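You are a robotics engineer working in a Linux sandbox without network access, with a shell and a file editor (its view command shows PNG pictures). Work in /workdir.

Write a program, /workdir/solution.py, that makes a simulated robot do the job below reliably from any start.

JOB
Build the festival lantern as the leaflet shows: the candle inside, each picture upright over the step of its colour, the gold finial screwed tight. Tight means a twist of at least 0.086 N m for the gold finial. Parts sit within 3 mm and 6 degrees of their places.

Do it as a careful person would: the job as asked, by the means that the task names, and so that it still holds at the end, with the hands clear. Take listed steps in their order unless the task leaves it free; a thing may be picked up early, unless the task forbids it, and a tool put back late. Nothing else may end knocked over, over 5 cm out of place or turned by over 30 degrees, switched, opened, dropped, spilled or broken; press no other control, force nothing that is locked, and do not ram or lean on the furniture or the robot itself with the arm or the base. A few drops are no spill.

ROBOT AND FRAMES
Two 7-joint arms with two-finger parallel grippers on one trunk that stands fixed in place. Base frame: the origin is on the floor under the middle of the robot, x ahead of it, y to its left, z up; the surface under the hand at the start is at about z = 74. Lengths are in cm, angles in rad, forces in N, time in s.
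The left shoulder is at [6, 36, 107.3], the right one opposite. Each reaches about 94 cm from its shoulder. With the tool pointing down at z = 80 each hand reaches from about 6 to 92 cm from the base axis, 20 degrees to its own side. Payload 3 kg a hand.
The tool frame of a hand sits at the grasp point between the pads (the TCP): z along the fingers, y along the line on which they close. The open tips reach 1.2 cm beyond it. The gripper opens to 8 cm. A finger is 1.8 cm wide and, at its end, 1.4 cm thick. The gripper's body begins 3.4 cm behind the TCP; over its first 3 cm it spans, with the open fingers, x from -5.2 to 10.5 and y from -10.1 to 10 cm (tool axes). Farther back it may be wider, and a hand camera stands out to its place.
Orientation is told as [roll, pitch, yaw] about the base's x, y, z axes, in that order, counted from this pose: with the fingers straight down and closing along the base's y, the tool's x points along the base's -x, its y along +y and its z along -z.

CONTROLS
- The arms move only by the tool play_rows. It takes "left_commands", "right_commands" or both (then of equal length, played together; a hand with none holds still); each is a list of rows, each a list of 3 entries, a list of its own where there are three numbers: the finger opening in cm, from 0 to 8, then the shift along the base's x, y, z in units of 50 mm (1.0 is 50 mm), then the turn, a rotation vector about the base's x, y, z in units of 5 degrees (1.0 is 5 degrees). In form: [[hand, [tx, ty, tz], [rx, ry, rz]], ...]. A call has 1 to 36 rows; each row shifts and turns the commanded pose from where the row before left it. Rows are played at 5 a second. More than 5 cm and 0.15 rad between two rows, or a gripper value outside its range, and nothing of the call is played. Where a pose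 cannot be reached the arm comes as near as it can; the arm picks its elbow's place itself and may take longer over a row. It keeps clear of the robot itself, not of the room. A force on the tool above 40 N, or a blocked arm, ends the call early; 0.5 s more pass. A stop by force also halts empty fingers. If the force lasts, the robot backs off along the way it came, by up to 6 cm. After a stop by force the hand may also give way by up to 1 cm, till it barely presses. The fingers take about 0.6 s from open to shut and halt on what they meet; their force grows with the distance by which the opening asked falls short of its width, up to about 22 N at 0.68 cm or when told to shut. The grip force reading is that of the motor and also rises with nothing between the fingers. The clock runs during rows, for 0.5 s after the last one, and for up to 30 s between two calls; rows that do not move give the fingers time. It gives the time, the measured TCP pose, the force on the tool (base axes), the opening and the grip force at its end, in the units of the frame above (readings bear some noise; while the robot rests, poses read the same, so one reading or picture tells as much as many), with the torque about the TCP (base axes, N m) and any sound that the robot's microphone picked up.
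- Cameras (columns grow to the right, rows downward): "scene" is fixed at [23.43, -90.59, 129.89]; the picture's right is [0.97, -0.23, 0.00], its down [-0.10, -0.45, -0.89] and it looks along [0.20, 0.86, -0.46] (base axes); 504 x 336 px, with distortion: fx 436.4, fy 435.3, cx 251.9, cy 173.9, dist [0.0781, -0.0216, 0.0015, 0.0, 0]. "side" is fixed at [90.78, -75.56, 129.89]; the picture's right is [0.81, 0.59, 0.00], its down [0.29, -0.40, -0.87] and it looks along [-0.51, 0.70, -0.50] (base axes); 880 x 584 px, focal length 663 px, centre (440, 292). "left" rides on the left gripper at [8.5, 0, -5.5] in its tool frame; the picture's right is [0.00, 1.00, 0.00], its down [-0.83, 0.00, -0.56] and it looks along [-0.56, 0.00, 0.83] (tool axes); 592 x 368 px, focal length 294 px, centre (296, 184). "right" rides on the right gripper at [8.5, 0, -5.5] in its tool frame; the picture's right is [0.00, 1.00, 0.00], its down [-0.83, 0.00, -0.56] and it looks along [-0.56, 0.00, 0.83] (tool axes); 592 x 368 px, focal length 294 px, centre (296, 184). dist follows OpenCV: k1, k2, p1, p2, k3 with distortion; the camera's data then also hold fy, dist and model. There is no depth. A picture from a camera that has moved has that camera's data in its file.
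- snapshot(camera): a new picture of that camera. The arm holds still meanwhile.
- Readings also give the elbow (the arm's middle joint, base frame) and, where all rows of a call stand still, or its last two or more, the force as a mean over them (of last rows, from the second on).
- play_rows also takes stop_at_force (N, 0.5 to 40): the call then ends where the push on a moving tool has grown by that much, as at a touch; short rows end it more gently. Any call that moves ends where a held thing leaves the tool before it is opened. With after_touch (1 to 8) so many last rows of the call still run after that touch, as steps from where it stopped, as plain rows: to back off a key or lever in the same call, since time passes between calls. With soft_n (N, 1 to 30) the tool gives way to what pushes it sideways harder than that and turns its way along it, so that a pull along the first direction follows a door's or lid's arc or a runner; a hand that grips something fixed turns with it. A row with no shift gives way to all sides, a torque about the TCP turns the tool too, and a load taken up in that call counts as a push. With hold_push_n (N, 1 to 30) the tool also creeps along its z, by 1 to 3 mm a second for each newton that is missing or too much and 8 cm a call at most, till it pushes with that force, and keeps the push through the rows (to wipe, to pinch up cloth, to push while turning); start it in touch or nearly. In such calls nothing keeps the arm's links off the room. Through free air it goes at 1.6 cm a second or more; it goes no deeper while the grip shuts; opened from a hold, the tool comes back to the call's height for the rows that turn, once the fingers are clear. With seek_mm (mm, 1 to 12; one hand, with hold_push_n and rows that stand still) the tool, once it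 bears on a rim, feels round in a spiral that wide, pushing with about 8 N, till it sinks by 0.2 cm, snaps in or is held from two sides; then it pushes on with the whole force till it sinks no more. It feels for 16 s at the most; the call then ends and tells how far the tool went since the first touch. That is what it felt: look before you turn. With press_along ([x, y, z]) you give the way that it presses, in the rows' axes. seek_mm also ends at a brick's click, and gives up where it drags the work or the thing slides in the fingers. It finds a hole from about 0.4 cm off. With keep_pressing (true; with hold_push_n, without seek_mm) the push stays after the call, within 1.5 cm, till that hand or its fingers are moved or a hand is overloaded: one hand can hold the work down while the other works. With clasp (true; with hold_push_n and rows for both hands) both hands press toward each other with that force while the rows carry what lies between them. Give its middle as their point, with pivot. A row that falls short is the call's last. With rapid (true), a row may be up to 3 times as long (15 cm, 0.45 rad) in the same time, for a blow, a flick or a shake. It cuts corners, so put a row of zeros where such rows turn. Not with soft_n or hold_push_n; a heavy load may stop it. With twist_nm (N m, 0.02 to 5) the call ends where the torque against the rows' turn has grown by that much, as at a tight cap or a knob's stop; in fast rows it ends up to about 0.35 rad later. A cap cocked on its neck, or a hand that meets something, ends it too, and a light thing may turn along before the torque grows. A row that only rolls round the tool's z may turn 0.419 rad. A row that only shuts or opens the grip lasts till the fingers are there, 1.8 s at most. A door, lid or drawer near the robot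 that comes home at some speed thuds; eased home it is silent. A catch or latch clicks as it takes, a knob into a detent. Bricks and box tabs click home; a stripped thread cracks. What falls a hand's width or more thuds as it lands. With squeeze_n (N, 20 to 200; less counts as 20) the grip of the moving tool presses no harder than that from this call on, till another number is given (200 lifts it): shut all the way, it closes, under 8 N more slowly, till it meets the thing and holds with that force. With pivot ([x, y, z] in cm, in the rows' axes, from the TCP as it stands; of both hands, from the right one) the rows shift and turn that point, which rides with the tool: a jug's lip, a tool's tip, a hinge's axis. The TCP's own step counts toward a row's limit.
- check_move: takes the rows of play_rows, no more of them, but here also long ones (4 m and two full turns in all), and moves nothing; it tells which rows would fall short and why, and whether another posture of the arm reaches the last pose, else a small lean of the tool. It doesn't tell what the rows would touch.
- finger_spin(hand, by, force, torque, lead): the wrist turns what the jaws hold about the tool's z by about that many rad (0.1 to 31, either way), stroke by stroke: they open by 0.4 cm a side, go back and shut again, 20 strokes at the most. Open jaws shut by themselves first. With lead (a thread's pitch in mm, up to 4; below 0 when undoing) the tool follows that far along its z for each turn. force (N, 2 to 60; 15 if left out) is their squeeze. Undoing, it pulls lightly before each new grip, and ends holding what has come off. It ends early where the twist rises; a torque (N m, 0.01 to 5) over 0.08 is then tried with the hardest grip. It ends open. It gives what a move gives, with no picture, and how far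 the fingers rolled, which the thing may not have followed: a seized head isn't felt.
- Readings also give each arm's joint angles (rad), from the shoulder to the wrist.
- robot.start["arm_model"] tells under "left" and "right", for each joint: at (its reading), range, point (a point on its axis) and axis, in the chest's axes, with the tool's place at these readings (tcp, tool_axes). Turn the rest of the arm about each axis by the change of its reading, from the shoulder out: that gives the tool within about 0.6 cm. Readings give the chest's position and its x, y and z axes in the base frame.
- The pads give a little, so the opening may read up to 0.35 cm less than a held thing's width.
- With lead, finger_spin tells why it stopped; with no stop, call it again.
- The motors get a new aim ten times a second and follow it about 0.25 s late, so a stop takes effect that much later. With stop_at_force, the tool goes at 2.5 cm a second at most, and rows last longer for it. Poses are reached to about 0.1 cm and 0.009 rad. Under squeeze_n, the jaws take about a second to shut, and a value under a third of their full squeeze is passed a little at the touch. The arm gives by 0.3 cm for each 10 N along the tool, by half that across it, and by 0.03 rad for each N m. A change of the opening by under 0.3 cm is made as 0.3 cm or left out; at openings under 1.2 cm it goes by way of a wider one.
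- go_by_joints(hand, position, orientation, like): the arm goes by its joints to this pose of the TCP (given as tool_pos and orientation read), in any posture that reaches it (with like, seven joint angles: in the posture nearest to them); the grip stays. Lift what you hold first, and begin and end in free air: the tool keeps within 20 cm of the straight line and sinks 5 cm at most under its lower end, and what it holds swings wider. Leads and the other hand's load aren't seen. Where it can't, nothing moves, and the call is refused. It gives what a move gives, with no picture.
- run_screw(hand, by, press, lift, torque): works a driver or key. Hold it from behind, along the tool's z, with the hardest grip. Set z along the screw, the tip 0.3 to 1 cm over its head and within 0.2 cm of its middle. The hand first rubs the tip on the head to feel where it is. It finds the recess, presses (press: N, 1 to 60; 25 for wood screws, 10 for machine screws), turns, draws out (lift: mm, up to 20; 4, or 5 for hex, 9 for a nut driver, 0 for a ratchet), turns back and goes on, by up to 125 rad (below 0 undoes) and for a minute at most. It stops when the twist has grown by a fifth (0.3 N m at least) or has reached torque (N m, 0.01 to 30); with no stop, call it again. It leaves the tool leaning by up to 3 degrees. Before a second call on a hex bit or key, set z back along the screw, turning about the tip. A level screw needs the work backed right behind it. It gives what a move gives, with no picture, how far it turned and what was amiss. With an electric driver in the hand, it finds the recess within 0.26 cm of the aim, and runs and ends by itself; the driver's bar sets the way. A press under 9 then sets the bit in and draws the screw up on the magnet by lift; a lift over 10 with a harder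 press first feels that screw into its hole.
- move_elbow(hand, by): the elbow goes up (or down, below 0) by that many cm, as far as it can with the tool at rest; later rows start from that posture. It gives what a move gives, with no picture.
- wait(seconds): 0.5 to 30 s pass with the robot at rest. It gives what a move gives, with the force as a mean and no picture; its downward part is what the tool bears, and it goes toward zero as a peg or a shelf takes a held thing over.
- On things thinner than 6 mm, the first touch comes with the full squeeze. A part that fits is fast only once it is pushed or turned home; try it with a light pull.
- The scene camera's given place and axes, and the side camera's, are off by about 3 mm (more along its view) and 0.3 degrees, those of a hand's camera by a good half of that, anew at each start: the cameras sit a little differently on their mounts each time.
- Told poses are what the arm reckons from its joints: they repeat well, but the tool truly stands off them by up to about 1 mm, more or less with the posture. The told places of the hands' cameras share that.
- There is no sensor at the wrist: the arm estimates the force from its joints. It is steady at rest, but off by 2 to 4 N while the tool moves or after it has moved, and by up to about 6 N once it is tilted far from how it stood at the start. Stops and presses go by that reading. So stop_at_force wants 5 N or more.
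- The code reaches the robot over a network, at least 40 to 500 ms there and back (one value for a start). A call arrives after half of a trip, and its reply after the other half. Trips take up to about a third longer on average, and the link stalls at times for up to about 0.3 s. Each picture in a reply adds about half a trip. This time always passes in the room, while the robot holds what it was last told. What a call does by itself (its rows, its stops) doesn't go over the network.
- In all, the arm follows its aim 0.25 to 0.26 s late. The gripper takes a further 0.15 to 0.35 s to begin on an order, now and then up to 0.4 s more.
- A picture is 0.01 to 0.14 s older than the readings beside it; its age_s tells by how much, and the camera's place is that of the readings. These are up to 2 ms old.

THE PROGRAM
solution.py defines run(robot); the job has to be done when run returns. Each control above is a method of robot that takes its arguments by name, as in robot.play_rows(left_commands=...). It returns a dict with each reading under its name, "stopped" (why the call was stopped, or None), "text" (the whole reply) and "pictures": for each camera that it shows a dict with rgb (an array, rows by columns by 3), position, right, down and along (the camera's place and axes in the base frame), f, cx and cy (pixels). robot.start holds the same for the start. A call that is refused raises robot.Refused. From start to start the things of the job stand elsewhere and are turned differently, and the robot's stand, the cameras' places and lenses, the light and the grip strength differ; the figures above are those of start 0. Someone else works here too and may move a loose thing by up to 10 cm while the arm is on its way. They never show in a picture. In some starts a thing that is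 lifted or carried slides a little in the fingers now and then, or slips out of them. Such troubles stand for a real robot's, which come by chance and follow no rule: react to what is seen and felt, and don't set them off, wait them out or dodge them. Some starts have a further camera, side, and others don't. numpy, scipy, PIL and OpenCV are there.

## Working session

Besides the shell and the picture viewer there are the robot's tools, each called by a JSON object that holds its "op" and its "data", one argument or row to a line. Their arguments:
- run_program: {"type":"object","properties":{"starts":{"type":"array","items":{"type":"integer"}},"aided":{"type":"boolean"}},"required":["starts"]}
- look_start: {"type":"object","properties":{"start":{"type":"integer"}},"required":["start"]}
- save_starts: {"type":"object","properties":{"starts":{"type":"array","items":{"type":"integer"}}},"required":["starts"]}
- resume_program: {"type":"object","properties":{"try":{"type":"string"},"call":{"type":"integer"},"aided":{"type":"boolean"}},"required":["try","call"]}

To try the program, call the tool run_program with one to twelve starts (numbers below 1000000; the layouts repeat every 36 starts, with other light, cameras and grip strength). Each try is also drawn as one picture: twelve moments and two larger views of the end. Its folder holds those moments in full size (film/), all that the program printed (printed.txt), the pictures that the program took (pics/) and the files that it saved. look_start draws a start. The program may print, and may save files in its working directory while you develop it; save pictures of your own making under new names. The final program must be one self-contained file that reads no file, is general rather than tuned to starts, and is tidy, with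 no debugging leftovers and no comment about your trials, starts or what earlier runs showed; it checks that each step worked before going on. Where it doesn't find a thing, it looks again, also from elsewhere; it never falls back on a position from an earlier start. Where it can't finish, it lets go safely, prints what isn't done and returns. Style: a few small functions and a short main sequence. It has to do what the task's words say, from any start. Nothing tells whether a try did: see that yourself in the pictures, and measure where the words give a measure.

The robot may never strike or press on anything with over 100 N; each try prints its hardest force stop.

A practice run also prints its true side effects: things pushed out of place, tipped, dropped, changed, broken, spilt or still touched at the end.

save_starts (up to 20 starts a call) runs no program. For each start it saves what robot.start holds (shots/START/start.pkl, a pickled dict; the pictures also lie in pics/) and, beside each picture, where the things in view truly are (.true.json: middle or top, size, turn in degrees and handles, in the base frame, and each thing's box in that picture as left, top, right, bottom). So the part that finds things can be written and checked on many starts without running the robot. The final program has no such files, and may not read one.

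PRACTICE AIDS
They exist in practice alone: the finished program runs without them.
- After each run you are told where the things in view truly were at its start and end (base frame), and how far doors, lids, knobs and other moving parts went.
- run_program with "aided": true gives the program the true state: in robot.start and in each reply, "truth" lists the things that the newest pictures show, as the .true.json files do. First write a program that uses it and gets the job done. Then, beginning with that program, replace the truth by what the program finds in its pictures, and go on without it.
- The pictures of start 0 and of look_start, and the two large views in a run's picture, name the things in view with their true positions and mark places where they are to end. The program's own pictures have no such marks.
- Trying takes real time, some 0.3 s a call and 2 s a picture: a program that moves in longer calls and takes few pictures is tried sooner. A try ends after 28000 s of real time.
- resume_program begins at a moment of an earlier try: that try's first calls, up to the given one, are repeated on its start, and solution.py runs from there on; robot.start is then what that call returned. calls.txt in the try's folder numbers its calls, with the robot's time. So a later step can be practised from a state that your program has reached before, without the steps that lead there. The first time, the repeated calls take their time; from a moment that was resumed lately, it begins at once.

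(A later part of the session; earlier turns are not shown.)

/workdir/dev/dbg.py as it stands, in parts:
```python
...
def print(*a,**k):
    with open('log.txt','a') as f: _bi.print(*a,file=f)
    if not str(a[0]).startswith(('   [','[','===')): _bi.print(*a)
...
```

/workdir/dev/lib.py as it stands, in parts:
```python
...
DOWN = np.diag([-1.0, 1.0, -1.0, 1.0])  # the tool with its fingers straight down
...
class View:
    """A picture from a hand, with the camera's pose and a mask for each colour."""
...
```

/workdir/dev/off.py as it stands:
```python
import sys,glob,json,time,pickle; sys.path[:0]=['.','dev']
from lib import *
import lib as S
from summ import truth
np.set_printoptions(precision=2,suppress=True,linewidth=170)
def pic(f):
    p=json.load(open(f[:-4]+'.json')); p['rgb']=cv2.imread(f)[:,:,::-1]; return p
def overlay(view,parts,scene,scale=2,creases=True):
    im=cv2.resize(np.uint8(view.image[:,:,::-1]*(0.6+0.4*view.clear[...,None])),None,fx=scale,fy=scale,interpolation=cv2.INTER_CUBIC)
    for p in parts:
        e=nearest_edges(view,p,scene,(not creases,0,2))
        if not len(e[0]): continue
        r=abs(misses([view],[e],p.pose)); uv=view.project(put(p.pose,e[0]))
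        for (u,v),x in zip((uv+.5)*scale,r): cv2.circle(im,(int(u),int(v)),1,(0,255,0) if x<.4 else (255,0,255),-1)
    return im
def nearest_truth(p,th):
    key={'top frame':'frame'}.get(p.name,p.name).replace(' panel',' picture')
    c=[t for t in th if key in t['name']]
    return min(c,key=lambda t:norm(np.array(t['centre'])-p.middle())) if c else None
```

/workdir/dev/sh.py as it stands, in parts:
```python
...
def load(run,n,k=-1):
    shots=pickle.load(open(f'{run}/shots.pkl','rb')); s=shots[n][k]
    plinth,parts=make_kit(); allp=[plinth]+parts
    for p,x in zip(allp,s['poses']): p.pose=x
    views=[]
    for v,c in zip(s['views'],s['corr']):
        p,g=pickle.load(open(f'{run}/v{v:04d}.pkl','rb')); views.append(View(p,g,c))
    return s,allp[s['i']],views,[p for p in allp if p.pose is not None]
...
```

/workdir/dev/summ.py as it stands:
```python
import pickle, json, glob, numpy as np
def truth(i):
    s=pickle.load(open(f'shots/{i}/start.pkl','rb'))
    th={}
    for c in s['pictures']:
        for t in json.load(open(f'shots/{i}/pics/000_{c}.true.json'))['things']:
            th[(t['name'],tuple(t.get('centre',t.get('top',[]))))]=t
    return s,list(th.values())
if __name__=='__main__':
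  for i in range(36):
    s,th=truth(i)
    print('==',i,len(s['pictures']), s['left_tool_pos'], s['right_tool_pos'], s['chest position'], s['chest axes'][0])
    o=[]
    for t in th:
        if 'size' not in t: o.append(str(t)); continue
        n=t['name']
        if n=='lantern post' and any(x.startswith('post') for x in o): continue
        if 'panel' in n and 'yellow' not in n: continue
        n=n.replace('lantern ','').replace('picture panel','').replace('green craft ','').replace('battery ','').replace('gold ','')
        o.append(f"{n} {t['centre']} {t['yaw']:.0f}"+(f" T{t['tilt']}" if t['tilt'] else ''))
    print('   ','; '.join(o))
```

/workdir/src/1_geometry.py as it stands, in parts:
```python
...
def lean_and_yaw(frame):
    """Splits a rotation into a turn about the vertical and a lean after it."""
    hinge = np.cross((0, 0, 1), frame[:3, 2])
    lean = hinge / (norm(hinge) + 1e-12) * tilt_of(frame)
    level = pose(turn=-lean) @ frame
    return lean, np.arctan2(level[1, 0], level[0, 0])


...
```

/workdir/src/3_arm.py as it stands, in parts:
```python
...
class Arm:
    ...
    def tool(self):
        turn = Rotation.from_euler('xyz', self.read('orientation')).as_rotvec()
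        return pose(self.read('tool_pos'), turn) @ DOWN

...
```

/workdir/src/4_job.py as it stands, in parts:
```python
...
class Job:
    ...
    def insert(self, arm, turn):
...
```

View /workdir/runs/030_start2/film.png

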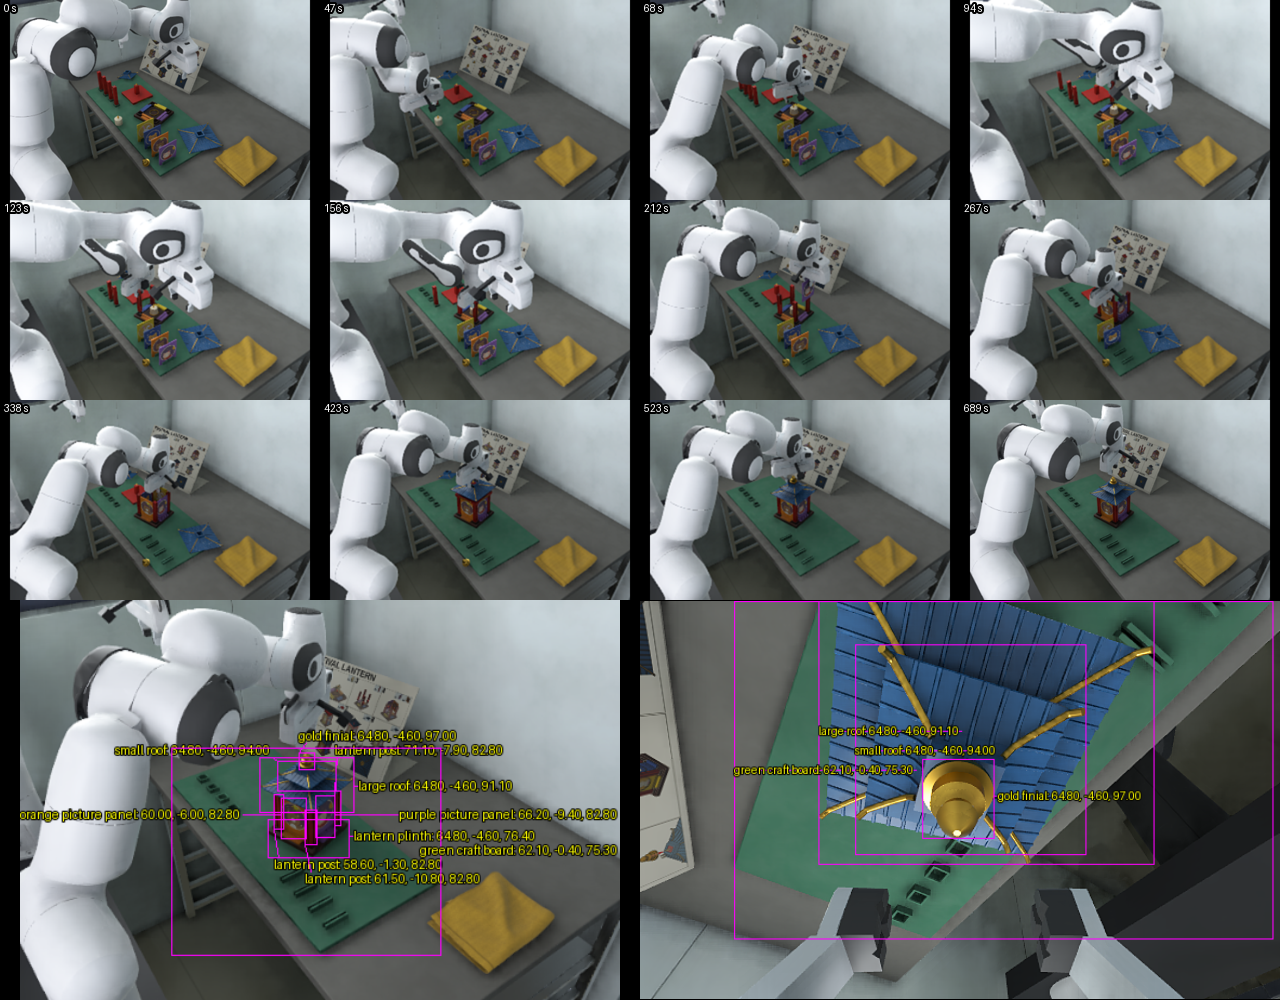

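```bash
cd /workdir && for s in 0 2 3 5; do stat -c '%y %n' runs/030_start$s/{solution.py,v0001.pkl,log.txt,film.png}; done; sed -n '1,17p;72,84p;141,228p' runs/030_start0/log.txt | cut -c1-210
```

```text
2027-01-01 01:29:47.067185365 +0000 runs/030_start0/solution.py
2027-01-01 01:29:49.105798994 +0000 runs/030_start0/v0001.pkl
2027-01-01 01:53:52.146923965 +0000 runs/030_start0/log.txt
1970-01-01 00:00:00.000000000 +0000 runs/030_start0/film.png
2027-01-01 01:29:46.981381447 +0000 runs/030_start2/solution.py
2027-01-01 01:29:49.082534643 +0000 runs/030_start2/v0001.pkl
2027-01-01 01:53:40.965401275 +0000 runs/030_start2/log.txt
1970-01-01 00:00:00.000000000 +0000 runs/030_start2/film.png
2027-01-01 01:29:45.633272671 +0000 runs/030_start3/solution.py
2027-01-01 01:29:47.369356950 +0000 runs/030_start3/v0001.pkl
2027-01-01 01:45:48.323752899 +0000 runs/030_start3/log.txt
1970-01-01 00:00:00.000000000 +0000 runs/030_start3/film.png
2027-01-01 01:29:46.807139702 +0000 runs/030_start5/solution.py
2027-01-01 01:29:48.723877282 +0000 runs/030_start5/v0001.pkl
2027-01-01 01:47:23.418513706 +0000 runs/030_start5/log.txt
1970-01-01 00:00:00.000000000 +0000 runs/030_start5/film.png
[1] calibrate [-0.117 -0.129 -0.213  0.     0.     0.   ]
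[3] calibrate [ 0.039  0.018 -0.162  0.     0.     0.   ]
   [14] search lantern 1.91 at [48.485 -6.124 76.376] tilt 0.1 yaw -90.0 | err [-0.02  0.08 -0.02] yaw 0.0 tilt 0.1/0
   [14] search large roof 1.57 at [ 54.292 -27.878  76.686] tilt 0.0 yaw 42.4 | err [-0.01  0.02 -0.01] yaw 0.4 tilt 0.0/0
   [14] search top frame 1.86 at [50.451 15.991 79.343] tilt 0.2 yaw 40.9 | err [-0.05  0.09  0.04] yaw -0.1 tilt 0.2/0
   [14] search small roof 1.43 at [51.282 33.35  75.989] tilt 9.0 yaw 11.5 | err [ 0.08  0.15 -0.21] yaw -0.5 tilt 9.0/9
   [14] fit candle d=[ 0.051  0.01   0.05  -0.007 -0.023 -0.005] out=0.03/571 det=0.27/1095 | err [ 21.41 -26.81   1.65] yaw -10.2 tilt 1.3/0
   [14] search candle 1.56 at [27.117 20.783 77.925] tilt 1.3 yaw -93.0 | err [0.02 0.08 0.13] yaw -13.0 tilt 1.3/0
   [14] search finial 1.74 at [24.084 -8.817 76.141] tilt 31.6 yaw -179.4 | err [-0.02  0.08 -0.06] yaw 26.6 tilt 31.6/31
   [14] search post 1.44 at [33.484 26.419 81.361] tilt 0.1 yaw 89.2 | err [-0.02  0.12 -0.04] yaw -0.8 tilt 0.1/0
   [14] search post 1.34 at [33.453  8.419 81.388] tilt 0.2 yaw 89.8 | err [-0.05  0.12 -0.01] yaw -0.2 tilt 0.2/0
   [14] search post 1.32 at [33.461 20.39  81.393] tilt 0.2 yaw 88.7 | err [-0.04  0.09 -0.01] yaw -1.3 tilt 0.2/0
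   [14] search post 1.27 at [33.492 14.403 81.419] tilt 0.2 yaw 89.8 | err [-0.01  0.1   0.02] yaw -0.2 tilt 0.2/0
   [14] search purple panel 1.35 at [ 32.478 -39.044  80.449] tilt 0.2 yaw 0.3 | err [-0.02 -0.04  0.05] yaw 0.3 tilt 0.2/0
   [14] search orange panel 1.43 at [ 32.477 -33.428  80.461] tilt 0.1 yaw -0.0 | err [-0.02 -0.03  0.06] yaw -0.0 tilt 0.1/0
   [14] search blue panel 1.41 at [ 32.503 -27.821  80.436] tilt 0.0 yaw -0.0 | err [ 0.   -0.02  0.04] yaw -0.0 tilt 0.0/0
   [14] search yellow panel 1.39 at [ 32.426 -22.227  80.384] tilt 0.3 yaw -0.2 | err [-0.07 -0.03 -0.02] yaw -0.2 tilt 0.3/0
   [101] search lantern 1.59 at [48.506 -6.097 82.096] tilt 0.2 yaw -90.0 | err [0.01 0.1  5.7 ] yaw 0.0 tilt 0.2/0
   [101] search large roof 1.70 at [ 54.294 -27.863  76.668] tilt 0.1 yaw 42.4 | err [-0.01  0.04 -0.03] yaw 0.4 tilt 0.1/0
   [101] search top frame 1.82 at [50.501 16.023 79.298] tilt 0.1 yaw 40.9 | err [ 0.    0.12 -0.  ] yaw -0.1 tilt 0.1/0
   [101] search small roof 1.38 at [51.225 33.304 76.257] tilt 9.2 yaw 11.7 | err [0.03 0.1  0.06] yaw -0.3 tilt 9.2/9
   [101] search finial 1.74 at [24.098 -8.859 75.969] tilt 30.9 yaw -179.3 | err [-0.    0.04 -0.23] yaw 26.7 tilt 30.9/31
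   [101] fit post d=[-0.006  0.175  0.206 -0.011 -0.01   0.018] out=0.02/179 det=0.18/467 | err [-0.24 10.03  0.21] yaw 1.0 tilt 1.0/0
   [101] search post 1.53 at [33.491 20.446 81.34 ] tilt 0.1 yaw 90.7 | err [-0.01  0.15 -0.06] yaw 0.7 tilt 0.1/0
   [101] search post 1.56 at [33.502 14.44  81.324] tilt 0.1 yaw 91.0 | err [ 0.    0.14 -0.08] yaw 1.0 tilt 0.1/0
   [101] search purple panel 1.13 at [ 32.476 -39.006  80.429] tilt 0.2 yaw 0.0 | err [-0.02 -0.01  0.03] yaw 0.0 tilt 0.2/0
   [101] search orange panel 0.52 at [ 31.111 -37.607  80.489] tilt 0.1 yaw 134.3 | err [-1.39 -4.21  0.09] yaw 44.3 tilt 0.1/0
   [101] search blue panel 1.25 at [ 32.479 -27.757  80.547] tilt 0.2 yaw 0.3 | err [-0.02  0.04  0.15] yaw 0.3 tilt 0.2/0
   [101] search yellow panel 1.59 at [ 32.48  -22.164  80.402] tilt 0.1 yaw -180.0 | err [-0.02  0.04  0.  ] yaw 0.0 tilt 0.1/0
=== checkpoint 101 survey
   [183] search lantern 1.42 at [48.5   -6.142 82.081] tilt 0.0 yaw -89.9 | err [-0.    0.06  5.68] yaw 0.1 tilt 0.0/0
   [183] search large roof 1.59 at [ 54.304 -27.863  76.689] tilt 0.0 yaw 42.3 | err [ 0.    0.04 -0.01] yaw 0.3 tilt 0.0/0
   [183] search top frame 1.78 at [50.487 15.962 79.384] tilt 0.1 yaw 40.8 | err [-0.01  0.06  0.08] yaw -0.2 tilt 0.1/0
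   [183] search small roof 1.40 at [51.223 33.257 76.258] tilt 9.5 yaw 11.3 | err [0.02 0.06 0.06] yaw -0.7 tilt 9.5/9
   [183] search finial 1.73 at [24.106 -8.782 76.203] tilt 31.4 yaw -142.8 | err [0.01 0.12 0.  ] yaw -26.8 tilt 31.4/31
   [183] fit orange panel d=[ 0.019  0.338 -0.075  0.002 -0.    -0.067] out=0.13/62 det=0.32/112 | err [20.67 27.28  2.36] yaw -3.7 tilt 0.1/0
   [183] search orange panel 1.54 at [ 32.499 -33.391  80.516] tilt 0.1 yaw -0.1 | err [-0.    0.01  0.12] yaw -0.1 tilt 0.1/0
   [183] search blue panel 1.45 at [ 32.485 -27.826  80.375] tilt 0.2 yaw 0.1 | err [-0.02 -0.03 -0.03] yaw 0.1 tilt 0.2/0
   [183] search yellow panel 1.44 at [ 32.5   -22.167  80.504] tilt 0.1 yaw 179.9 | err [0.   0.03 0.1 ] yaw -0.1 tilt 0.1/0
=== checkpoint 183 survey
[184] plan orange panel: right take [ 32.5 -33.4  83.9] lean 7 yaw -0 strain 6.3 give [53.5 -6.1 86.8] lean 7 yaw 90 strain 0.1
   [188] search orange panel 1.68 at [ 32.533 -33.447  80.493] tilt 0.1 yaw -0.1 | err [ 0.03 -0.05  0.09] yaw -0.1 tilt 0.1/0
   [192] fit orange panel d=[-0.235 -0.024 -0.01   0.001 -0.001  0.001] out=0.90/44 det=0.80/54 | err [-0.21 -0.08  0.08] yaw -0.1 tilt 0.1/0
   [194] fit orange panel d=[-0.084  0.036 -0.006  0.002 -0.001  0.002] out=0.90/44 det=0.81/54 | err [-0.3  -0.05  0.08] yaw -0.0 tilt 0.1/0
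[196] pick gap 0.31 force 22.6
   [197] fit orange panel (held) d=[ 0.146 -0.012  0.215  0.001 -0.005 -0.002] out=0.90/45 det=1.00/55 | err [-0.08 -0.13  0.31] yaw -0.3 tilt 0.6/0
   [199] fit orange panel (held) d=[ 0.013  0.026 -0.034  0.001 -0.     0.004] out=0.84/45 det=0.95/55 | err [-0.02 -0.03  0.29] yaw 0.3 tilt 0.6/0
   [199] fit lantern d=[ 0.032 -0.094  0.101 -0.002  0.004 -0.003] out=0.85/689 det=0.73/1567 | err [-0.08 -0.    5.78] yaw -0.1 tilt 0.2/0
   [199] fit post d=[-0.04  -0.017 -0.001 -0.002  0.003  0.002] out=0.74/71 det=0.84/164 | err [-0.11 -0.02  0.05] yaw 0.0 tilt 0.3/0
   [199] fit post d=[ 0.015  0.022 -0.002  0.002  0.006 -0.02 ] out=0.82/39 det=0.71/184 | err [-0.09  0.04  0.09] yaw 0.8 tilt 0.2/0
   [201] fit lantern d=[-0.035  0.046  0.012  0.001  0.001  0.002] out=0.86/682 det=0.71/1359 | err [-0.04  0.03  5.79] yaw 0.0 tilt 0.3/0
   [201] fit post d=[ 0.043 -0.012  0.004 -0.    -0.004 -0.001] out=0.82/79 det=0.88/102 | err [-0.04  0.01  0.07] yaw 0.1 tilt 0.2/0
   [201] fit post d=[ 0.03   0.066  0.001  0.005 -0.003  0.021] out=0.67/44 det=0.91/74 | err [-0.09  0.09  0.11] yaw 2.1 tilt 0.5/0
[201] line_up off [ 0.073 -0.028 12.008 -0.003  0.004 -0.005] f [ 0.5  0.9 -0.5]
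   [204] STOP stopped in row 16 (right hand): the force on the tool changed by as much as was asked; the [([1.2, 0.8, -0.9], [53.45, -6.2, 86.23])] None
[204] lower left 0.04 f [ 1.2  0.8 -0.9] tq [-0.21  0.35 -0.15]
   [207] fit lantern d=[ 0.002 -0.     0.015 -0.     0.    -0.001] out=0.73/655 det=0.68/1326 | err [-0.04  0.02  5.81] yaw -0.0 tilt 0.3/0
   [207] fit post d=[-0.022  0.002  0.001 -0.001  0.002  0.008] out=0.74/76 det=0.86/100 | err [-0.06  0.01  0.08] yaw 0.5 tilt 0.2/0
   [207] fit post d=[-0.095 -0.049 -0.024 -0.003  0.006 -0.013] out=0.86/31 det=0.73/88 | err [-0.05  0.02  0.1 ] yaw 0.3 tilt 0.4/0
   [207] fit orange panel d=[0.044 0.08  0.042 0.01  0.    0.005] out=0.91/48 det=0.93/61 | err [-0.07 -0.01  0.18] yaw 0.1 tilt 0.7/0
[207] check_seated orange panel [0.077 0.084 0.031 0.01  0.    0.003]
=== checkpoint 207 orange panel
[209] plan blue panel: left take [ 32.5 -27.8  83.7] lean 0 yaw -180 strain 6.5 give [ 48.5 -11.2  86.8] lean 0 yaw -180 strain 1.2
   [213] search blue panel 1.53 at [ 32.391 -27.6    80.361] tilt 0.3 yaw -0.1 | err [-0.11  0.2  -0.04] yaw -0.1 tilt 0.3/0
   [219] fit blue panel d=[-0.04   0.015 -0.075  0.003  0.003  0.002] out=0.88/53 det=0.86/90 | err [-0.13  0.2  -0.11] yaw 0.0 tilt 0.2/0
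   [223] fit blue panel d=[-0.005  0.012 -0.042  0.002  0.002 -0.   ] out=0.88/53 det=0.89/91 | err [-0.13  0.2  -0.16] yaw 0.0 tilt 0.2/0
   [227] fit blue panel d=[-0.052 -0.015 -0.001  0.002  0.002  0.003] out=0.88/53 det=0.90/92 | err [-0.17  0.18 -0.16] yaw 0.2 tilt 0.2/0
   [231] fit blue panel d=[-0.     0.    -0.008  0.     0.    -0.004] out=0.86/53 det=0.90/92 | err [-0.16  0.18 -0.17] yaw -0.0 tilt 0.0/0
[233] pick SETBACK the fingers do not get round the blue panel
[233] install SETBACK the fingers do not get round the blue panel
Setback: the fingers do not get round the blue panel.
   [242] search lantern 1.47 at [48.51  -6.115 82.079] tilt 0.1 yaw -90.0 | err [0.01 0.09 5.68] yaw 0.0 tilt 0.1/0
   [242] search large roof 1.48 at [ 54.284 -27.857  76.72 ] tilt 0.1 yaw 42.4 | err [-0.02  0.04  0.02] yaw 0.4 tilt 0.1/0
   [242] search top frame 1.89 at [50.464 15.989 79.383] tilt 0.1 yaw 40.8 | err [-0.04  0.09  0.08] yaw -0.2 tilt 0.1/0
   [242] search small roof 1.46 at [51.256 33.282 76.207] tilt 9.2 yaw 11.6 | err [0.06 0.08 0.01] yaw -0.4 tilt 9.2/9
   [242] search finial 1.74 at [24.111 -8.799 76.179] tilt 30.9 yaw -179.7 | err [ 0.01  0.1  -0.02] yaw 26.3 tilt 30.9/31
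   [242] fit blue panel d=[-0.165  0.075 -0.195  0.007  0.015 -0.056] out=0.00/51 det=0.31/101 | err [15.93 16.72  2.24] yaw -3.2 tilt 1.0/0
   [242] search blue panel 1.43 at [ 32.473 -27.815  80.386] tilt 0.5 yaw -0.3 | err [-0.03 -0.01 -0.01] yaw -0.3 tilt 0.5/0
   [242] search yellow panel 1.43 at [ 32.449 -22.195  80.389] tilt 0.3 yaw 0.1 | err [-0.05  0.01 -0.01] yaw 0.1 tilt 0.3/0
=== checkpoint 242 survey
[244] plan blue panel: left take [ 32.5 -27.8  83.7] lean 0 yaw -180 strain 6.5 give [ 48.5 -11.1  86.7] lean 0 yaw -180 strain 1.2
   [248] search blue panel 1.59 at [ 32.335 -27.603  80.339] tilt 0.4 yaw -0.3 | err [-0.16  0.2  -0.06] yaw -0.3 tilt 0.4/0
   [254] fit blue panel d=[ 0.005 -0.008 -0.012  0.001  0.002  0.006] out=0.90/53 det=0.88/92 | err [-0.15  0.18 -0.07] yaw 0.0 tilt 0.1/0
   [258] fit blue panel d=[-0.01   0.     0.002  0.001  0.001  0.001] out=0.90/53 det=0.88/92 | err [-0.15  0.18 -0.07] yaw 0.1 tilt 0.1/0
   [262] fit blue panel d=[-0.008  0.006 -0.015  0.001  0.001 -0.002] out=0.90/53 det=0.88/92 | err [-0.15  0.18 -0.09] yaw -0.0 tilt 0.1/0
   [266] fit blue panel d=[-0.01   0.001  0.017  0.     0.001  0.003] out=0.90/53 det=0.89/92 | err [-0.16  0.18 -0.07] yaw 0.1 tilt 0.1/0
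[268] pick SETBACK the fingers do not get round the blue panel
[268] install SETBACK the fingers do not get round the blue panel
Setback: the fingers do not get round the blue panel.
   [277] search lantern 1.42 at [48.502 -6.114 82.157] tilt 0.1 yaw -90.0 | err [0.   0.09 5.76] yaw -0.0 tilt 0.1/0
   [277] search large roof 1.69 at [ 54.303 -27.84   76.715] tilt 0.2 yaw 42.3 | err [0.   0.06 0.01] yaw 0.3 tilt 0.2/0
   [277] search top frame 1.70 at [50.515 16.012 79.334] tilt 0.1 yaw 40.9 | err [0.01 0.11 0.03] yaw -0.1 tilt 0.1/0
   [277] search small roof 1.46 at [51.224 33.287 76.313] tilt 9.3 yaw 11.5 | err [0.02 0.09 0.11] yaw -0.5 tilt 9.3/9
   [277] search finial 1.74 at [24.123 -8.849 76.08 ] tilt 30.5 yaw 178.9 | err [ 0.02  0.05 -0.12] yaw 24.9 tilt 30.5/31
   [277] fit blue panel d=[ 0.143  0.041 -0.193 -0.003  0.026 -0.024] out=0.01/69 det=0.39/108 | err [16.28 16.74  2.3 ] yaw -1.4 tilt 1.4/0
   [277] search blue panel 1.20 at [ 32.504 -27.731  80.576] tilt 0.1 yaw 0.2 | err [0.   0.07 0.18] yaw 0.2 tilt 0.1/0
   [277] search yellow panel 1.54 at [ 32.506 -22.202  80.396] tilt 0.2 yaw -179.8 | err [ 0.01 -0.   -0.  ] yaw 0.2 tilt 0.2/0
=== checkpoint 277 survey
[279] plan blue panel: left take [ 32.5 -27.7  83.9] lean 0 yaw -180 strain 6.5 give [ 48.5 -11.1  86.7] lean 0 yaw -180 strain 1.2
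   [283] search blue panel 1.59 at [ 32.329 -27.622  80.401] tilt 0.3 yaw 179.9 | err [-0.17  0.18  0.  ] yaw -0.1 tilt 0.3/0
   [288] STOP stopped in row 10 (left hand): the force on the tool changed by as much as was asked; the  [([-1.0, 0.0, 0.6], [32.18, -26.85, 86.84])] None
   [289] fit blue panel d=[ 0.109  0.368  0.045 -0.001  0.001 -0.   ] out=0.60/53 det=0.63/63 | err [-0.05  0.35 -0.05] yaw -0.1 tilt 0.1/2
   [291] fit blue panel d=[ 0.126 -0.078 -0.04  -0.002  0.     0.008] out=0.54/32 det=0.38/42 | err [ 0.07  0.28 -0.09] yaw 0.3 tilt 0.1/2
   [293] fit blue panel d=[ 0.175  0.131 -0.014  0.003  0.001 -0.024] out=0.43/42 det=0.27/52 | err [ 0.25  0.4  -0.11] yaw -1.1 tilt 0.2/2
[295] pick SETBACK the fingers do not get round the blue panel
[295] install SETBACK the fingers do not get round the blue panel
Setback: the fingers do not get round the blue panel.
   [305] search lantern 0.25 at [ 66.78  -50.958  82.092] tilt 0.3 yaw -8.5 | err [ 13.28 -39.76  -0.71] yaw -8.5 tilt 0.3/0
[305] survey SETBACK the lantern is not to be seen
Setback: the lantern is not to be seen.
   [316] search lantern 1.29 at [48.473 -6.178 82.267] tilt 0.3 yaw -90.0 | err [-0.03  0.02  5.87] yaw -0.0 tilt 0.3/0
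   [316] search large roof 1.52 at [ 54.272 -27.852  76.833] tilt 0.1 yaw 42.4 | err [-0.03  0.05  0.13] yaw 0.4 tilt 0.1/0
   [316] search top frame 1.55 at [50.465 16.012 79.354] tilt 0.2 yaw 40.5 | err [-0.03  0.11  0.05] yaw -0.5 tilt 0.2/0
   [316] search small roof 0.75 at [74.827  7.791 76.506] tilt 11.3 yaw 9.7 | err [ 23.63 -25.41   0.31] yaw -2.3 tilt 11.3/9
   [316] search finial 1.69 at [23.992 -8.718 76.375] tilt 97.9 yaw 163.3 | err [-0.11  0.18  0.17] yaw 9.3 tilt 97.9/31
   [316] fit blue panel d=[-0.013 -0.012 -0.179  0.007  0.002 -0.   ] out=0.00/34 det=0.18/61 | err [15.97 16.37  2.32] yaw -0.0 tilt 0.7/2
   [316] search blue panel 1.57 at [ 32.433 -27.306  80.421] tilt 0.0 yaw -2.0 | err [-0.07  0.29 -0.08] yaw -2.0 tilt 0.0/2
   [316] search yellow panel 1.53 at [ 32.402 -22.007  80.4  ] tilt 0.1 yaw -0.2 | err [-0.1   0.19  0.  ] yaw -0.2 tilt 0.1/0
```

```bash
cd /workdir && sed -n '205,235p;283,305p' runs/030_start0/calls.txt | cut -c1-220; python - <<'E'
import sys; sys.path.insert(0,'dev')
from off import *
np.set_printoptions(precision=3,suppress=True,linewidth=200)
for n in (211,213,219,223,227,231,289):
    p,g=pickle.load(open(f'runs/030_start0/v{n:04d}.pkl','rb')); v=View(p,g,np.eye(4)); print(n,v.tool[:3,3],lean_and_yaw(v.tool@DOWN))
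E
```

```text
205 401.3 s play_rows
206 403.1 s play_rows
207 403.3 s snapshot
208 409.5 s play_rows
209 409.8 s check_move
210 416.2 s play_rows
211 416.4 s snapshot
212 417.7 s play_rows
213 418.0 s snapshot
214 419.7 s play_rows
215 421.1 s play_rows
216 422.3 s play_rows
217 423.3 s play_rows
218 424.2 s play_rows
219 424.5 s snapshot
220 425.9 s play_rows
221 426.9 s play_rows
222 427.9 s play_rows
223 428.2 s snapshot
224 429.7 s play_rows
225 430.7 s play_rows
226 431.6 s play_rows
227 431.9 s snapshot
228 433.7 s play_rows
229 434.6 s play_rows
230 435.6 s play_rows
231 435.8 s snapshot
232 437.1 s play_rows
233 438.1 s play_rows
234 445.7 s play_rows
235 446.0 s snapshot
283 546.2 s snapshot
284 547.9 s play_rows
285 549.1 s play_rows
286 558.2 s play_rows
287 566.1 s play_rows
288 568.9 s play_rows
289 569.1 s snapshot
290 571.6 s play_rows
291 571.9 s snapshot
292 573.0 s play_rows
293 573.3 s snapshot
294 574.6 s play_rows
295 576.3 s play_rows
296 578.3 s play_rows
297 578.6 s snapshot
298 579.7 s play_rows
299 579.9 s snapshot
300 581.1 s play_rows
301 582.9 s play_rows
302 583.1 s snapshot
303 584.3 s play_rows
304 585.4 s play_rows
305 585.6 s snapshot
211 [ 32.676 -20.219 116.982] (array([-0.008,  0.002,  0.   ]), np.float64(-3.116693093396344))
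213 [ 32.695 -20.202 116.994] (array([-0.009,  0.002,  0.   ]), np.float64(-3.115403824190992))
219 [ 32.654 -20.288 116.535] (array([-0.009,  0.003,  0.   ]), np.float64(-3.115860908944506))
223 [ 32.685 -20.407 116.153] (array([-0.008,  0.002,  0.   ]), np.float64(-3.115762220782941))
227 [ 32.654 -20.57  115.466] (array([-0.009,  0.003,  0.   ]), np.float64(-3.1155879153816555))
231 [ 32.704 -20.705 114.493] (array([-0.015,  0.004,  0.   ]), np.float64(-3.1155758347589706))
289 [ 32.16  -26.724  86.862] (array([-0.009,  0.   ,  0.   ]), np.float64(-3.1338782629838637))
```

View /workdir/runs/030_start3/film.png

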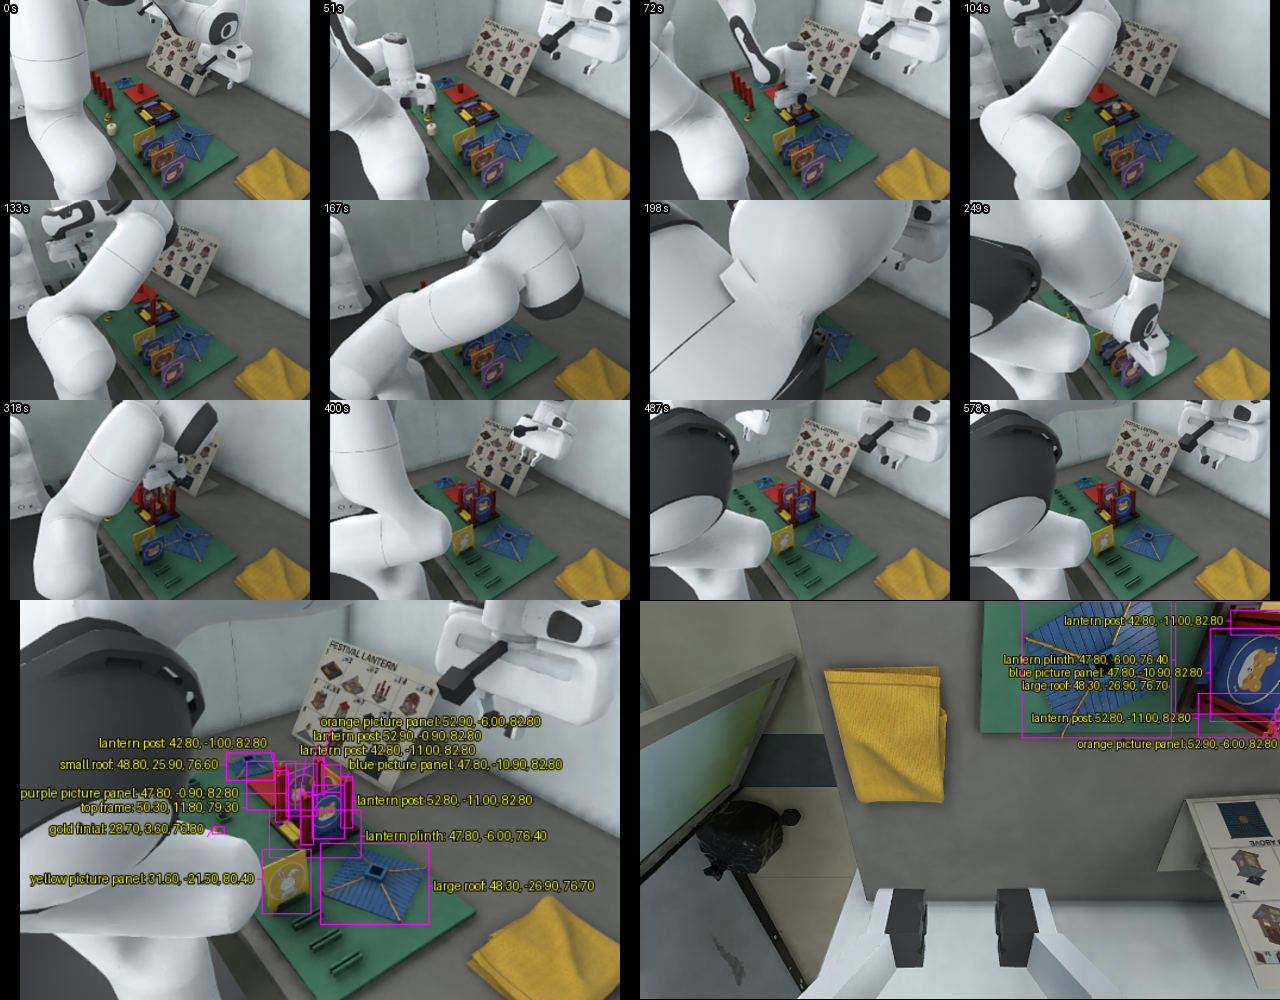

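```bash
cd /workdir && grep -E 'plan' runs/030_start3/log.txt | cut -c1-170; sed -n '173,193p' runs/030_start3/log.txt | cut -c1-200; ls runs/030_start3/pics | head -5; python - <<'E'
import pickle
s=pickle.load(open('shots/3/start.pkl','rb'))
print(s['arm_model']['left'])
E
```

```text
[16] plan candle: left take [26.3 -5.6 77.8] lean 1 yaw -119 strain 0.0 give [47.9 -6.  80. ] lean 0 yaw -90 strain 0.0
[41] plan post: right take [32.7 26.5 86.7] lean 0 yaw 91 strain 5.4 give [ 42.7 -11.   88.6] lean 0 yaw 90 strain 0.0
[73] plan post: right take [32.7 20.5 86.7] lean 0 yaw 90 strain 2.4 give [ 53.  -11.   88.7] lean 0 yaw 90 strain 0.0
[112] plan post: left take [32.8  8.5 86.6] lean 0 yaw -89 strain 0.0 give [52.8 -1.  88.8] lean 1 yaw -90 strain 0.0
[135] plan post: right take [32.8 14.5 86.8] lean 0 yaw 89 strain 0.7 give [42.7 -1.  88.6] lean 0 yaw 90 strain 0.0
[157] plan purple panel: right take [ 32.  -39.   83.9] lean 7 yaw 1 strain 7.1 give [48.  -0.8 86.8] lean 8 yaw 180 strain 1.6
[183] plan orange panel: right take [ 32.  -33.3  83.9] lean 7 yaw 0 strain 7.1 give [52.9 -5.9 86.8] lean 7 yaw 90 strain 0.1
[210] plan blue panel: left take [ 32.  -27.7  83.8] lean 0 yaw -180 strain 6.4 give [ 47.8 -10.9  86.7] lean 0 yaw -180 strain 1.2
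[232] plan yellow panel: left take [ 31.9 -22.1  83.7] lean 0 yaw -180 strain 3.5 give [42.7 -6.  86.7] lean 0 yaw -90 strain 0.0
[257] plan yellow panel: left take [ 31.6 -21.3  83.7] lean 0 yaw -180 strain 3.2 give [42.9 -6.  86.6] lean 0 yaw -90 strain 0.0
[272] plan yellow panel: left take [ 31.2 -21.6  83.8] lean 1 yaw -188 strain 3.5 give [42.9 -6.  86.7] lean 0 yaw -90 strain 0.0
[293] plan yellow panel: left take [ 31.6 -21.3  83.5] lean 0 yaw -180 strain 3.2 give [42.9 -6.  86.6] lean 0 yaw -90 strain 0.0
[305] plan yellow panel: left take [ 31.2 -21.6  83.8] lean 1 yaw -188 strain 3.5 give [42.9 -6.  86.7] lean 0 yaw -90 strain 0.0
[232] plan yellow panel: left take [ 31.9 -22.1  83.7] lean 0 yaw -180 strain 3.5 give [42.7 -6.  86.7] lean 0 yaw -90 strain 0.0
   [236] search yellow panel 1.59 at [ 31.692 -21.925  80.34 ] tilt 0.1 yaw 0.3 | err [-0.21  0.07 -0.06] yaw 0.3 tilt 0.1/0
   [240] fit yellow panel d=[ 0.025 -0.027  0.057  0.002  0.    -0.002] out=0.89/42 det=1.00/52 | err [-0.18  0.04 -0.  ] yaw 0.2 tilt 0.1/0
   [242] fit yellow panel d=[ 0.008  0.02   0.044  0.003 -0.    -0.001] out=0.86/44 det=0.98/54 | err [-0.18  0.04  0.04] yaw 0.1 tilt 0.2/0
[244] pick gap 0.31 force 21.8
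   [245] fit yellow panel (held) d=[ 0.024  0.015  0.041  0.003 -0.     0.002] out=0.69/46 det=0.98/56 | err [-0.19  0.09 -0.03] yaw 0.3 tilt 0.5/0
   [246] STOP stopped in row 5 (left hand): the held thing left the tool; the commanded pose is now the  [([0.2, -2.3, 1.1], [31.81, -21.95, 96.9])] None
[246] line_up SETBACK the yellow panel left the fingers
[246] install SETBACK the yellow panel left the fingers
Setback: the yellow panel left the fingers.
   [255] search lantern 1.27 at [47.88  -5.995 82.054] tilt 0.2 yaw -89.6 | err [0.08 0.   5.65] yaw 0.4 tilt 0.2/0
   [255] search large roof 1.66 at [ 48.374 -26.963  76.826] tilt 0.1 yaw 28.8 | err [ 0.07 -0.06  0.13] yaw -0.2 tilt 0.1/0
   [255] search top frame 1.68 at [50.338 11.781 79.342] tilt 0.2 yaw 0.0 | err [ 0.04 -0.02  0.04] yaw 0.0 tilt 0.2/0
   [255] search small roof 1.49 at [48.784 25.907 76.587] tilt 0.1 yaw 80.9 | err [-0.02  0.01 -0.01] yaw -0.1 tilt 0.1/0
   [255] search finial 1.78 at [28.291  3.59  76.654] tilt 19.4 yaw 135.6 | err [-0.41 -0.01 -0.15] yaw -17.4 tilt 19.4/0
   [255] fit yellow panel d=[ 0.326  0.043  0.098  0.005 -0.023 -0.008] out=0.00/99 det=0.44/168 | err [11.3  15.27  2.5 ] yaw -0.1 tilt 1.5/6
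   [255] search yellow panel 0.99 at [ 31.579 -21.314  80.333] tilt 0.4 yaw 179.8 | err [-0.02  0.19 -0.07] yaw -0.2 tilt 0.4/6
=== checkpoint 255 survey
[257] plan yellow panel: left take [ 31.6 -21.3  83.7] lean 0 yaw -180 strain 3.2 give [42.9 -6.  86.6] lean 0 yaw -90 strain 0.0
   [261] search yellow panel 0.87 at [ 31.471 -21.024  80.432] tilt 1.1 yaw -179.8 | err [-0.13  0.48  0.03] yaw 0.2 tilt 1.1/6
[261] install SETBACK the yellow panel is not where it was
000_left.json
000_left.png
000_right.json
000_right.png
000_scene.json
{'at': [0.17296, 0.24923, 0.09564, 1.77256, -0.02583, 1.12155, 0.27698], 'range': [[-2.86234, 2.86234], [-1.72788, 1.72788], [-2.86234, 2.86234], [0.10472, 3.03687], [-2.86234, 2.86234], [-0.57596, 3.12414], [-3.64774, 2.07694]], 'point': [[6.0, 36.0, 0.0], [6.0, 36.0, 0.0], [13.68, 34.66, 30.62], [21.38, 32.51, 28.6], [58.15, 22.29, 19.33], [58.15, 22.29, 19.33], [66.61, 19.88, 8.63]], 'axis': [[0.0, 0.0, -1.0], [0.172, 0.9851, 0.0], [-0.2429, 0.0424, -0.9691], [0.2624, 0.9647, -0.0236], [-0.8663, 0.2463, 0.4347], [0.2733, 0.9619, -0.0003], [0.0005, 0.0002, 1.0]], 'slides': [False, False, False, False, False, False, False], 'tcp': [66.61, 19.88, -1.37], 'tool_axes': [[-1.0, -0.0001, 0.0005], [-0.0001, 1.0, -0.0002], [-0.0005, -0.0002, -1.0]]}
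```

```bash
cd /workdir && sed -n '137,172p' runs/030_start5/log.txt | cut -c1-200; echo; sed -n '235,260p' runs/030_start2/log.txt | cut -c1-200
```

```text
[175] plan blue panel: right take [ 52.3 -23.3  83.8] lean 0 yaw -1 strain 0.3 give [62.2  0.1 86.8] lean 0 yaw 6 strain 0.5
   [179] search blue panel 1.58 at [ 52.333 -23.305  80.439] tilt 0.1 yaw -1.0 | err [ 0.13 -0.    0.04] yaw 0.0 tilt 0.1/0
   [183] fit blue panel d=[-0.156  0.007 -0.016  0.003 -0.     0.001] out=0.87/33 det=0.79/52 | err [-0.02 -0.01  0.02] yaw 0.0 tilt 0.1/0
[185] pick gap 0.31 force 26.0
   [186] fit blue panel (held) d=[-0.009  0.023  0.182  0.003  0.003 -0.001] out=0.89/42 det=1.00/45 | err [ 0.03 -0.05  0.14] yaw 0.2 tilt 0.5/0
   [188] fit blue panel (held) d=[-0.002  0.003 -0.015  0.     0.     0.001] out=0.89/42 det=0.98/45 | err [ 0.06 -0.06  0.08] yaw -0.1 tilt 0.6/0
   [188] fit lantern d=[ 0.011 -0.089 -0.106 -0.003 -0.003  0.006] out=0.74/675 det=0.70/1526 | err [ 0.01 -0.05  5.73] yaw 0.2 tilt 0.1/0
   [188] fit post d=[-0.02   0.044 -0.084  0.008 -0.006 -0.024] out=0.85/75 det=0.84/162 | err [-0.03  0.03  0.02] yaw -0.5 tilt 0.5/0
   [188] fit post d=[-0.016 -0.14   0.033  0.026 -0.002 -0.001] out=0.81/70 det=0.91/181 | err [ 0.03 -0.06  0.04] yaw -0.3 tilt 0.1/0
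   [190] fit lantern d=[ 0.007 -0.012 -0.044 -0.001 -0.001 -0.002] out=0.75/684 det=0.69/1362 | err [ 0.01 -0.05  5.69] yaw 0.1 tilt 0.1/0
   [190] fit post d=[-0.037  0.003  0.002  0.001  0.005  0.002] out=0.90/57 det=1.00/73 | err [-0.01  0.01 -0.01] yaw -0.5 tilt 0.4/0
   [190] fit post d=[ 0.036 -0.01  -0.011 -0.    -0.003  0.003] out=0.85/74 det=0.98/97 | err [ 0.02 -0.04 -0.01] yaw -0.2 tilt 0.2/0
   [192] fit lantern d=[ 0.009 -0.03  -0.034 -0.001 -0.    -0.   ] out=0.74/669 det=0.71/1346 | err [ 0.04 -0.04  5.65] yaw 0.1 tilt 0.1/0
   [192] fit post d=[ 0.043 -0.018  0.001  0.    -0.004 -0.001] out=0.92/56 det=0.99/71 | err [ 0.04  0.04 -0.04] yaw -0.6 tilt 0.4/0
   [192] fit post d=[-0.01   0.004  0.03   0.001  0.003  0.004] out=0.77/74 det=0.95/97 | err [ 0.05 -0.03 -0.02] yaw 0.0 tilt 0.2/0
[192] line_up off [-0.022  0.033 12.043  0.003 -0.003  0.004] f [-1.1  2.5  0.3]
[195] lower left 0.08 f [1.3 1.3 4.6] tq [-0.19  0.29  0.04]
   [198] fit lantern d=[ 0.002  0.002  0.035  0.001 -0.001  0.   ] out=0.69/516 det=0.64/1151 | err [ 0.04 -0.05  5.69] yaw 0.1 tilt 0.2/0
   [198] fit post d=[-0.007 -0.054  0.024 -0.008  0.002  0.013] out=0.88/61 det=0.91/86 | err [0.05 0.04 0.02] yaw 0.2 tilt 0.2/0
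   [198] fit post d=[-0.041  0.004 -0.029  0.001  0.002 -0.003] out=0.82/71 det=0.86/94 | err [ 0.08 -0.03 -0.  ] yaw -0.1 tilt 0.2/0
   [198] fit blue panel d=[-0.012 -0.012  0.041  0.002 -0.001  0.001] out=0.78/36 det=1.00/40 | err [ 0.02 -0.02  0.1 ] yaw 0.3 tilt 0.2/0
[198] check_seated blue panel [-0.039 -0.021  0.048  0.002 -0.001  0.004]
=== checkpoint 198 blue panel
[199] plan yellow panel: right take [ 52.3 -17.6  84. ] lean 0 yaw -1 strain 0.4 give [67.6 -4.7 86.7] lean 0 yaw 93 strain 0.0
   [203] search yellow panel 1.67 at [ 52.337 -17.68   80.511] tilt 0.4 yaw -1.1 | err [0.04 0.02 0.11] yaw -0.1 tilt 0.4/0
   [207] fit yellow panel d=[-0.153 -0.025 -0.014  0.002 -0.001  0.001] out=0.90/44 det=0.85/54 | err [-0.12 -0.01  0.1 ] yaw -0.0 tilt 0.1/0
[209] pick gap 0.31 force 26.1
   [210] fit yellow panel (held) d=[ 0.017  0.015 -0.015  0.003 -0.001 -0.002] out=0.84/44 det=0.98/54 | err [0.03 0.01 0.16] yaw -0.0 tilt 0.5/0
   [212] fit yellow panel (held) d=[ 0.006  0.003 -0.021  0.     0.002  0.001] out=0.78/44 det=0.98/54 | err [ 0.03 -0.    0.16] yaw -0.3 tilt 0.4/0
   [212] fit lantern d=[-0.008  0.126  0.099  0.004  0.002 -0.001] out=0.67/628 det=0.62/1485 | err [-0.06 -0.04  5.79] yaw 0.0 tilt 0.3/0
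   [212] fit post d=[-0.048  0.167 -0.01  -0.011 -0.003 -0.01 ] out=0.03/69 det=0.30/179 | err [-5.83 -0.19  5.36] yaw -1.9 tilt 0.7/104
[212] line_up SETBACK a post is out of its place
[212] install SETBACK a post is out of its place
Setback: a post is out of its place.
   [214] fit yellow panel (held) d=[-0.003  0.002  0.021  0.    -0.002 -0.   ] out=0.84/44 det=1.00/54 | err [ 0.05 -0.07  0.13] yaw 0.2 tilt 0.5/0
   [216] STOP stopped in row 9 (right hand): the force on the tool changed by as much as was asked; the  [([1.2, 1.2, 1.2], [52.1, -17.72, 85.24])] None

[309] plan finial: right take [ 45.  -28.7  76.5] lean 12 yaw -3 strain 0.5 give [65.  -4.4 97.3] lean 0 yaw 107 strain 0.0
   [313] search finial 1.73 at [ 43.998 -28.649  76.267] tilt 28.3 yaw -179.8 | err [0.1  0.05 0.07] yaw 42.2 tilt 28.3/28
[314] plan finial: right take [ 44.  -28.6  76.3] lean 13 yaw 0 strain 0.5 give [65.  -4.4 97.5] lean 15 yaw 107 strain 0.4
   [318] search finial 1.75 at [ 43.97  -28.658  76.33 ] tilt 28.7 yaw -0.6 | err [0.07 0.04 0.13] yaw 41.4 tilt 28.7/28
   [322] fit finial d=[ 0.014 -0.027 -0.071  0.002 -0.     0.003] out=0.96/110 det=0.72/236 | err [0.12 0.01 0.07] yaw 42.1 tilt 28.7/28
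   [324] fit finial d=[-0.009  0.007  0.003  0.001 -0.    -0.003] out=0.96/109 det=0.78/234 | err [0.11 0.02 0.07] yaw 42.0 tilt 28.7/28
   [325] STOP stopped in row 1 (right hand): the force on the tool passed its limit at 53 N (the reading [([-1.2, -0.4, 5.0], [43.92, -28.63, 76.37])] None
[326] pick gap 2.46 force 33.8
   [327] fit finial (held) d=[-0.076  0.005 -0.165  0.002  0.025  0.   ] out=0.89/71 det=0.70/180 | err [ 0.16 -0.07  0.1 ] yaw 41.4 tilt 27.4/27
   [329] fit finial (held) d=[-0.015 -0.007 -0.026 -0.002 -0.004  0.001] out=0.92/71 det=0.66/183 | err [-0.01  0.08  0.05] yaw 41.9 tilt 1.0/1
   [329] fit lantern d=[-0.013  0.142  0.072  0.001 -0.003 -0.005] out=0.86/142 det=0.83/344 | err [-3.26 -6.11  3.11] yaw 0.5 tilt 0.4/0
   [331] fit lantern d=[ 0.03   0.024  0.002  0.001 -0.002 -0.001] out=0.86/143 det=0.72/334 | err [-3.28 -6.11  3.11] yaw 0.4 tilt 0.5/0
[331] line_up off [ 0.02   0.03   1.644 -0.001  0.004  0.01 ] f [ 0.9  0.2 -1.3]
[332] lower left 0.01 f [0.4 0.3 4.4] tq [ 0.1   0.08 -0.01]
   [335] fit lantern d=[ 0.017 -0.016 -0.042 -0.001 -0.001 -0.001] out=0.83/184 det=0.85/410 | err [-3.28 -6.1   3.07] yaw 0.3 tilt 0.6/0
   [335] fit finial d=[ 0.014 -0.013  0.468  0.005 -0.005  0.006] out=0.95/98 det=0.87/226 | err [-0.1   0.04  0.09] yaw 42.0 tilt 0.7/0
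[335] check_seated finial [-0.044 -0.008  0.676  0.005 -0.005 -0.005]
=== checkpoint 335 finial
   [339] fit finial d=[ 0.022 -0.051  0.493 -0.006 -0.     0.004] out=0.85/202 det=0.81/480 | err [-0.08  0.06  0.12] yaw 41.9 tilt 0.8/0
   [343] fit finial d=[ 0.024 -0.024 -0.068 -0.001  0.     0.003] out=0.81/104 det=0.67/224 | err [-0.07  0.09  0.05] yaw 42.1 tilt 0.1/0
[344] finger_spin None 18.326 7 [[64.84, -4.46, 97.26], [0.4, -0.6, -0.8]]
[345] finger_spin None 15.708 6 [[64.67, -4.58, 97.09], [0.8, -0.3, -1.1]]
   [346] STOP the twist at the wrist rose to the torque asked for [] None
[346] finger_spin the twist at the wrist rose to the torque asked for 3.648 4 [[64.6, -4.55, 97.08], [-0.1, -0.9, -1.0]]
   [352] fit finial d=[ 0.099  0.138 -0.151  0.006 -0.006 -0.008] out=0.86/201 det=0.87/482 | err [-0.06  0.09  0.07] yaw -34.8 tilt 0.8/0
[352] tighten tight [ 0.101  0.136  0.099  0.006 -0.006 -0.008]
```

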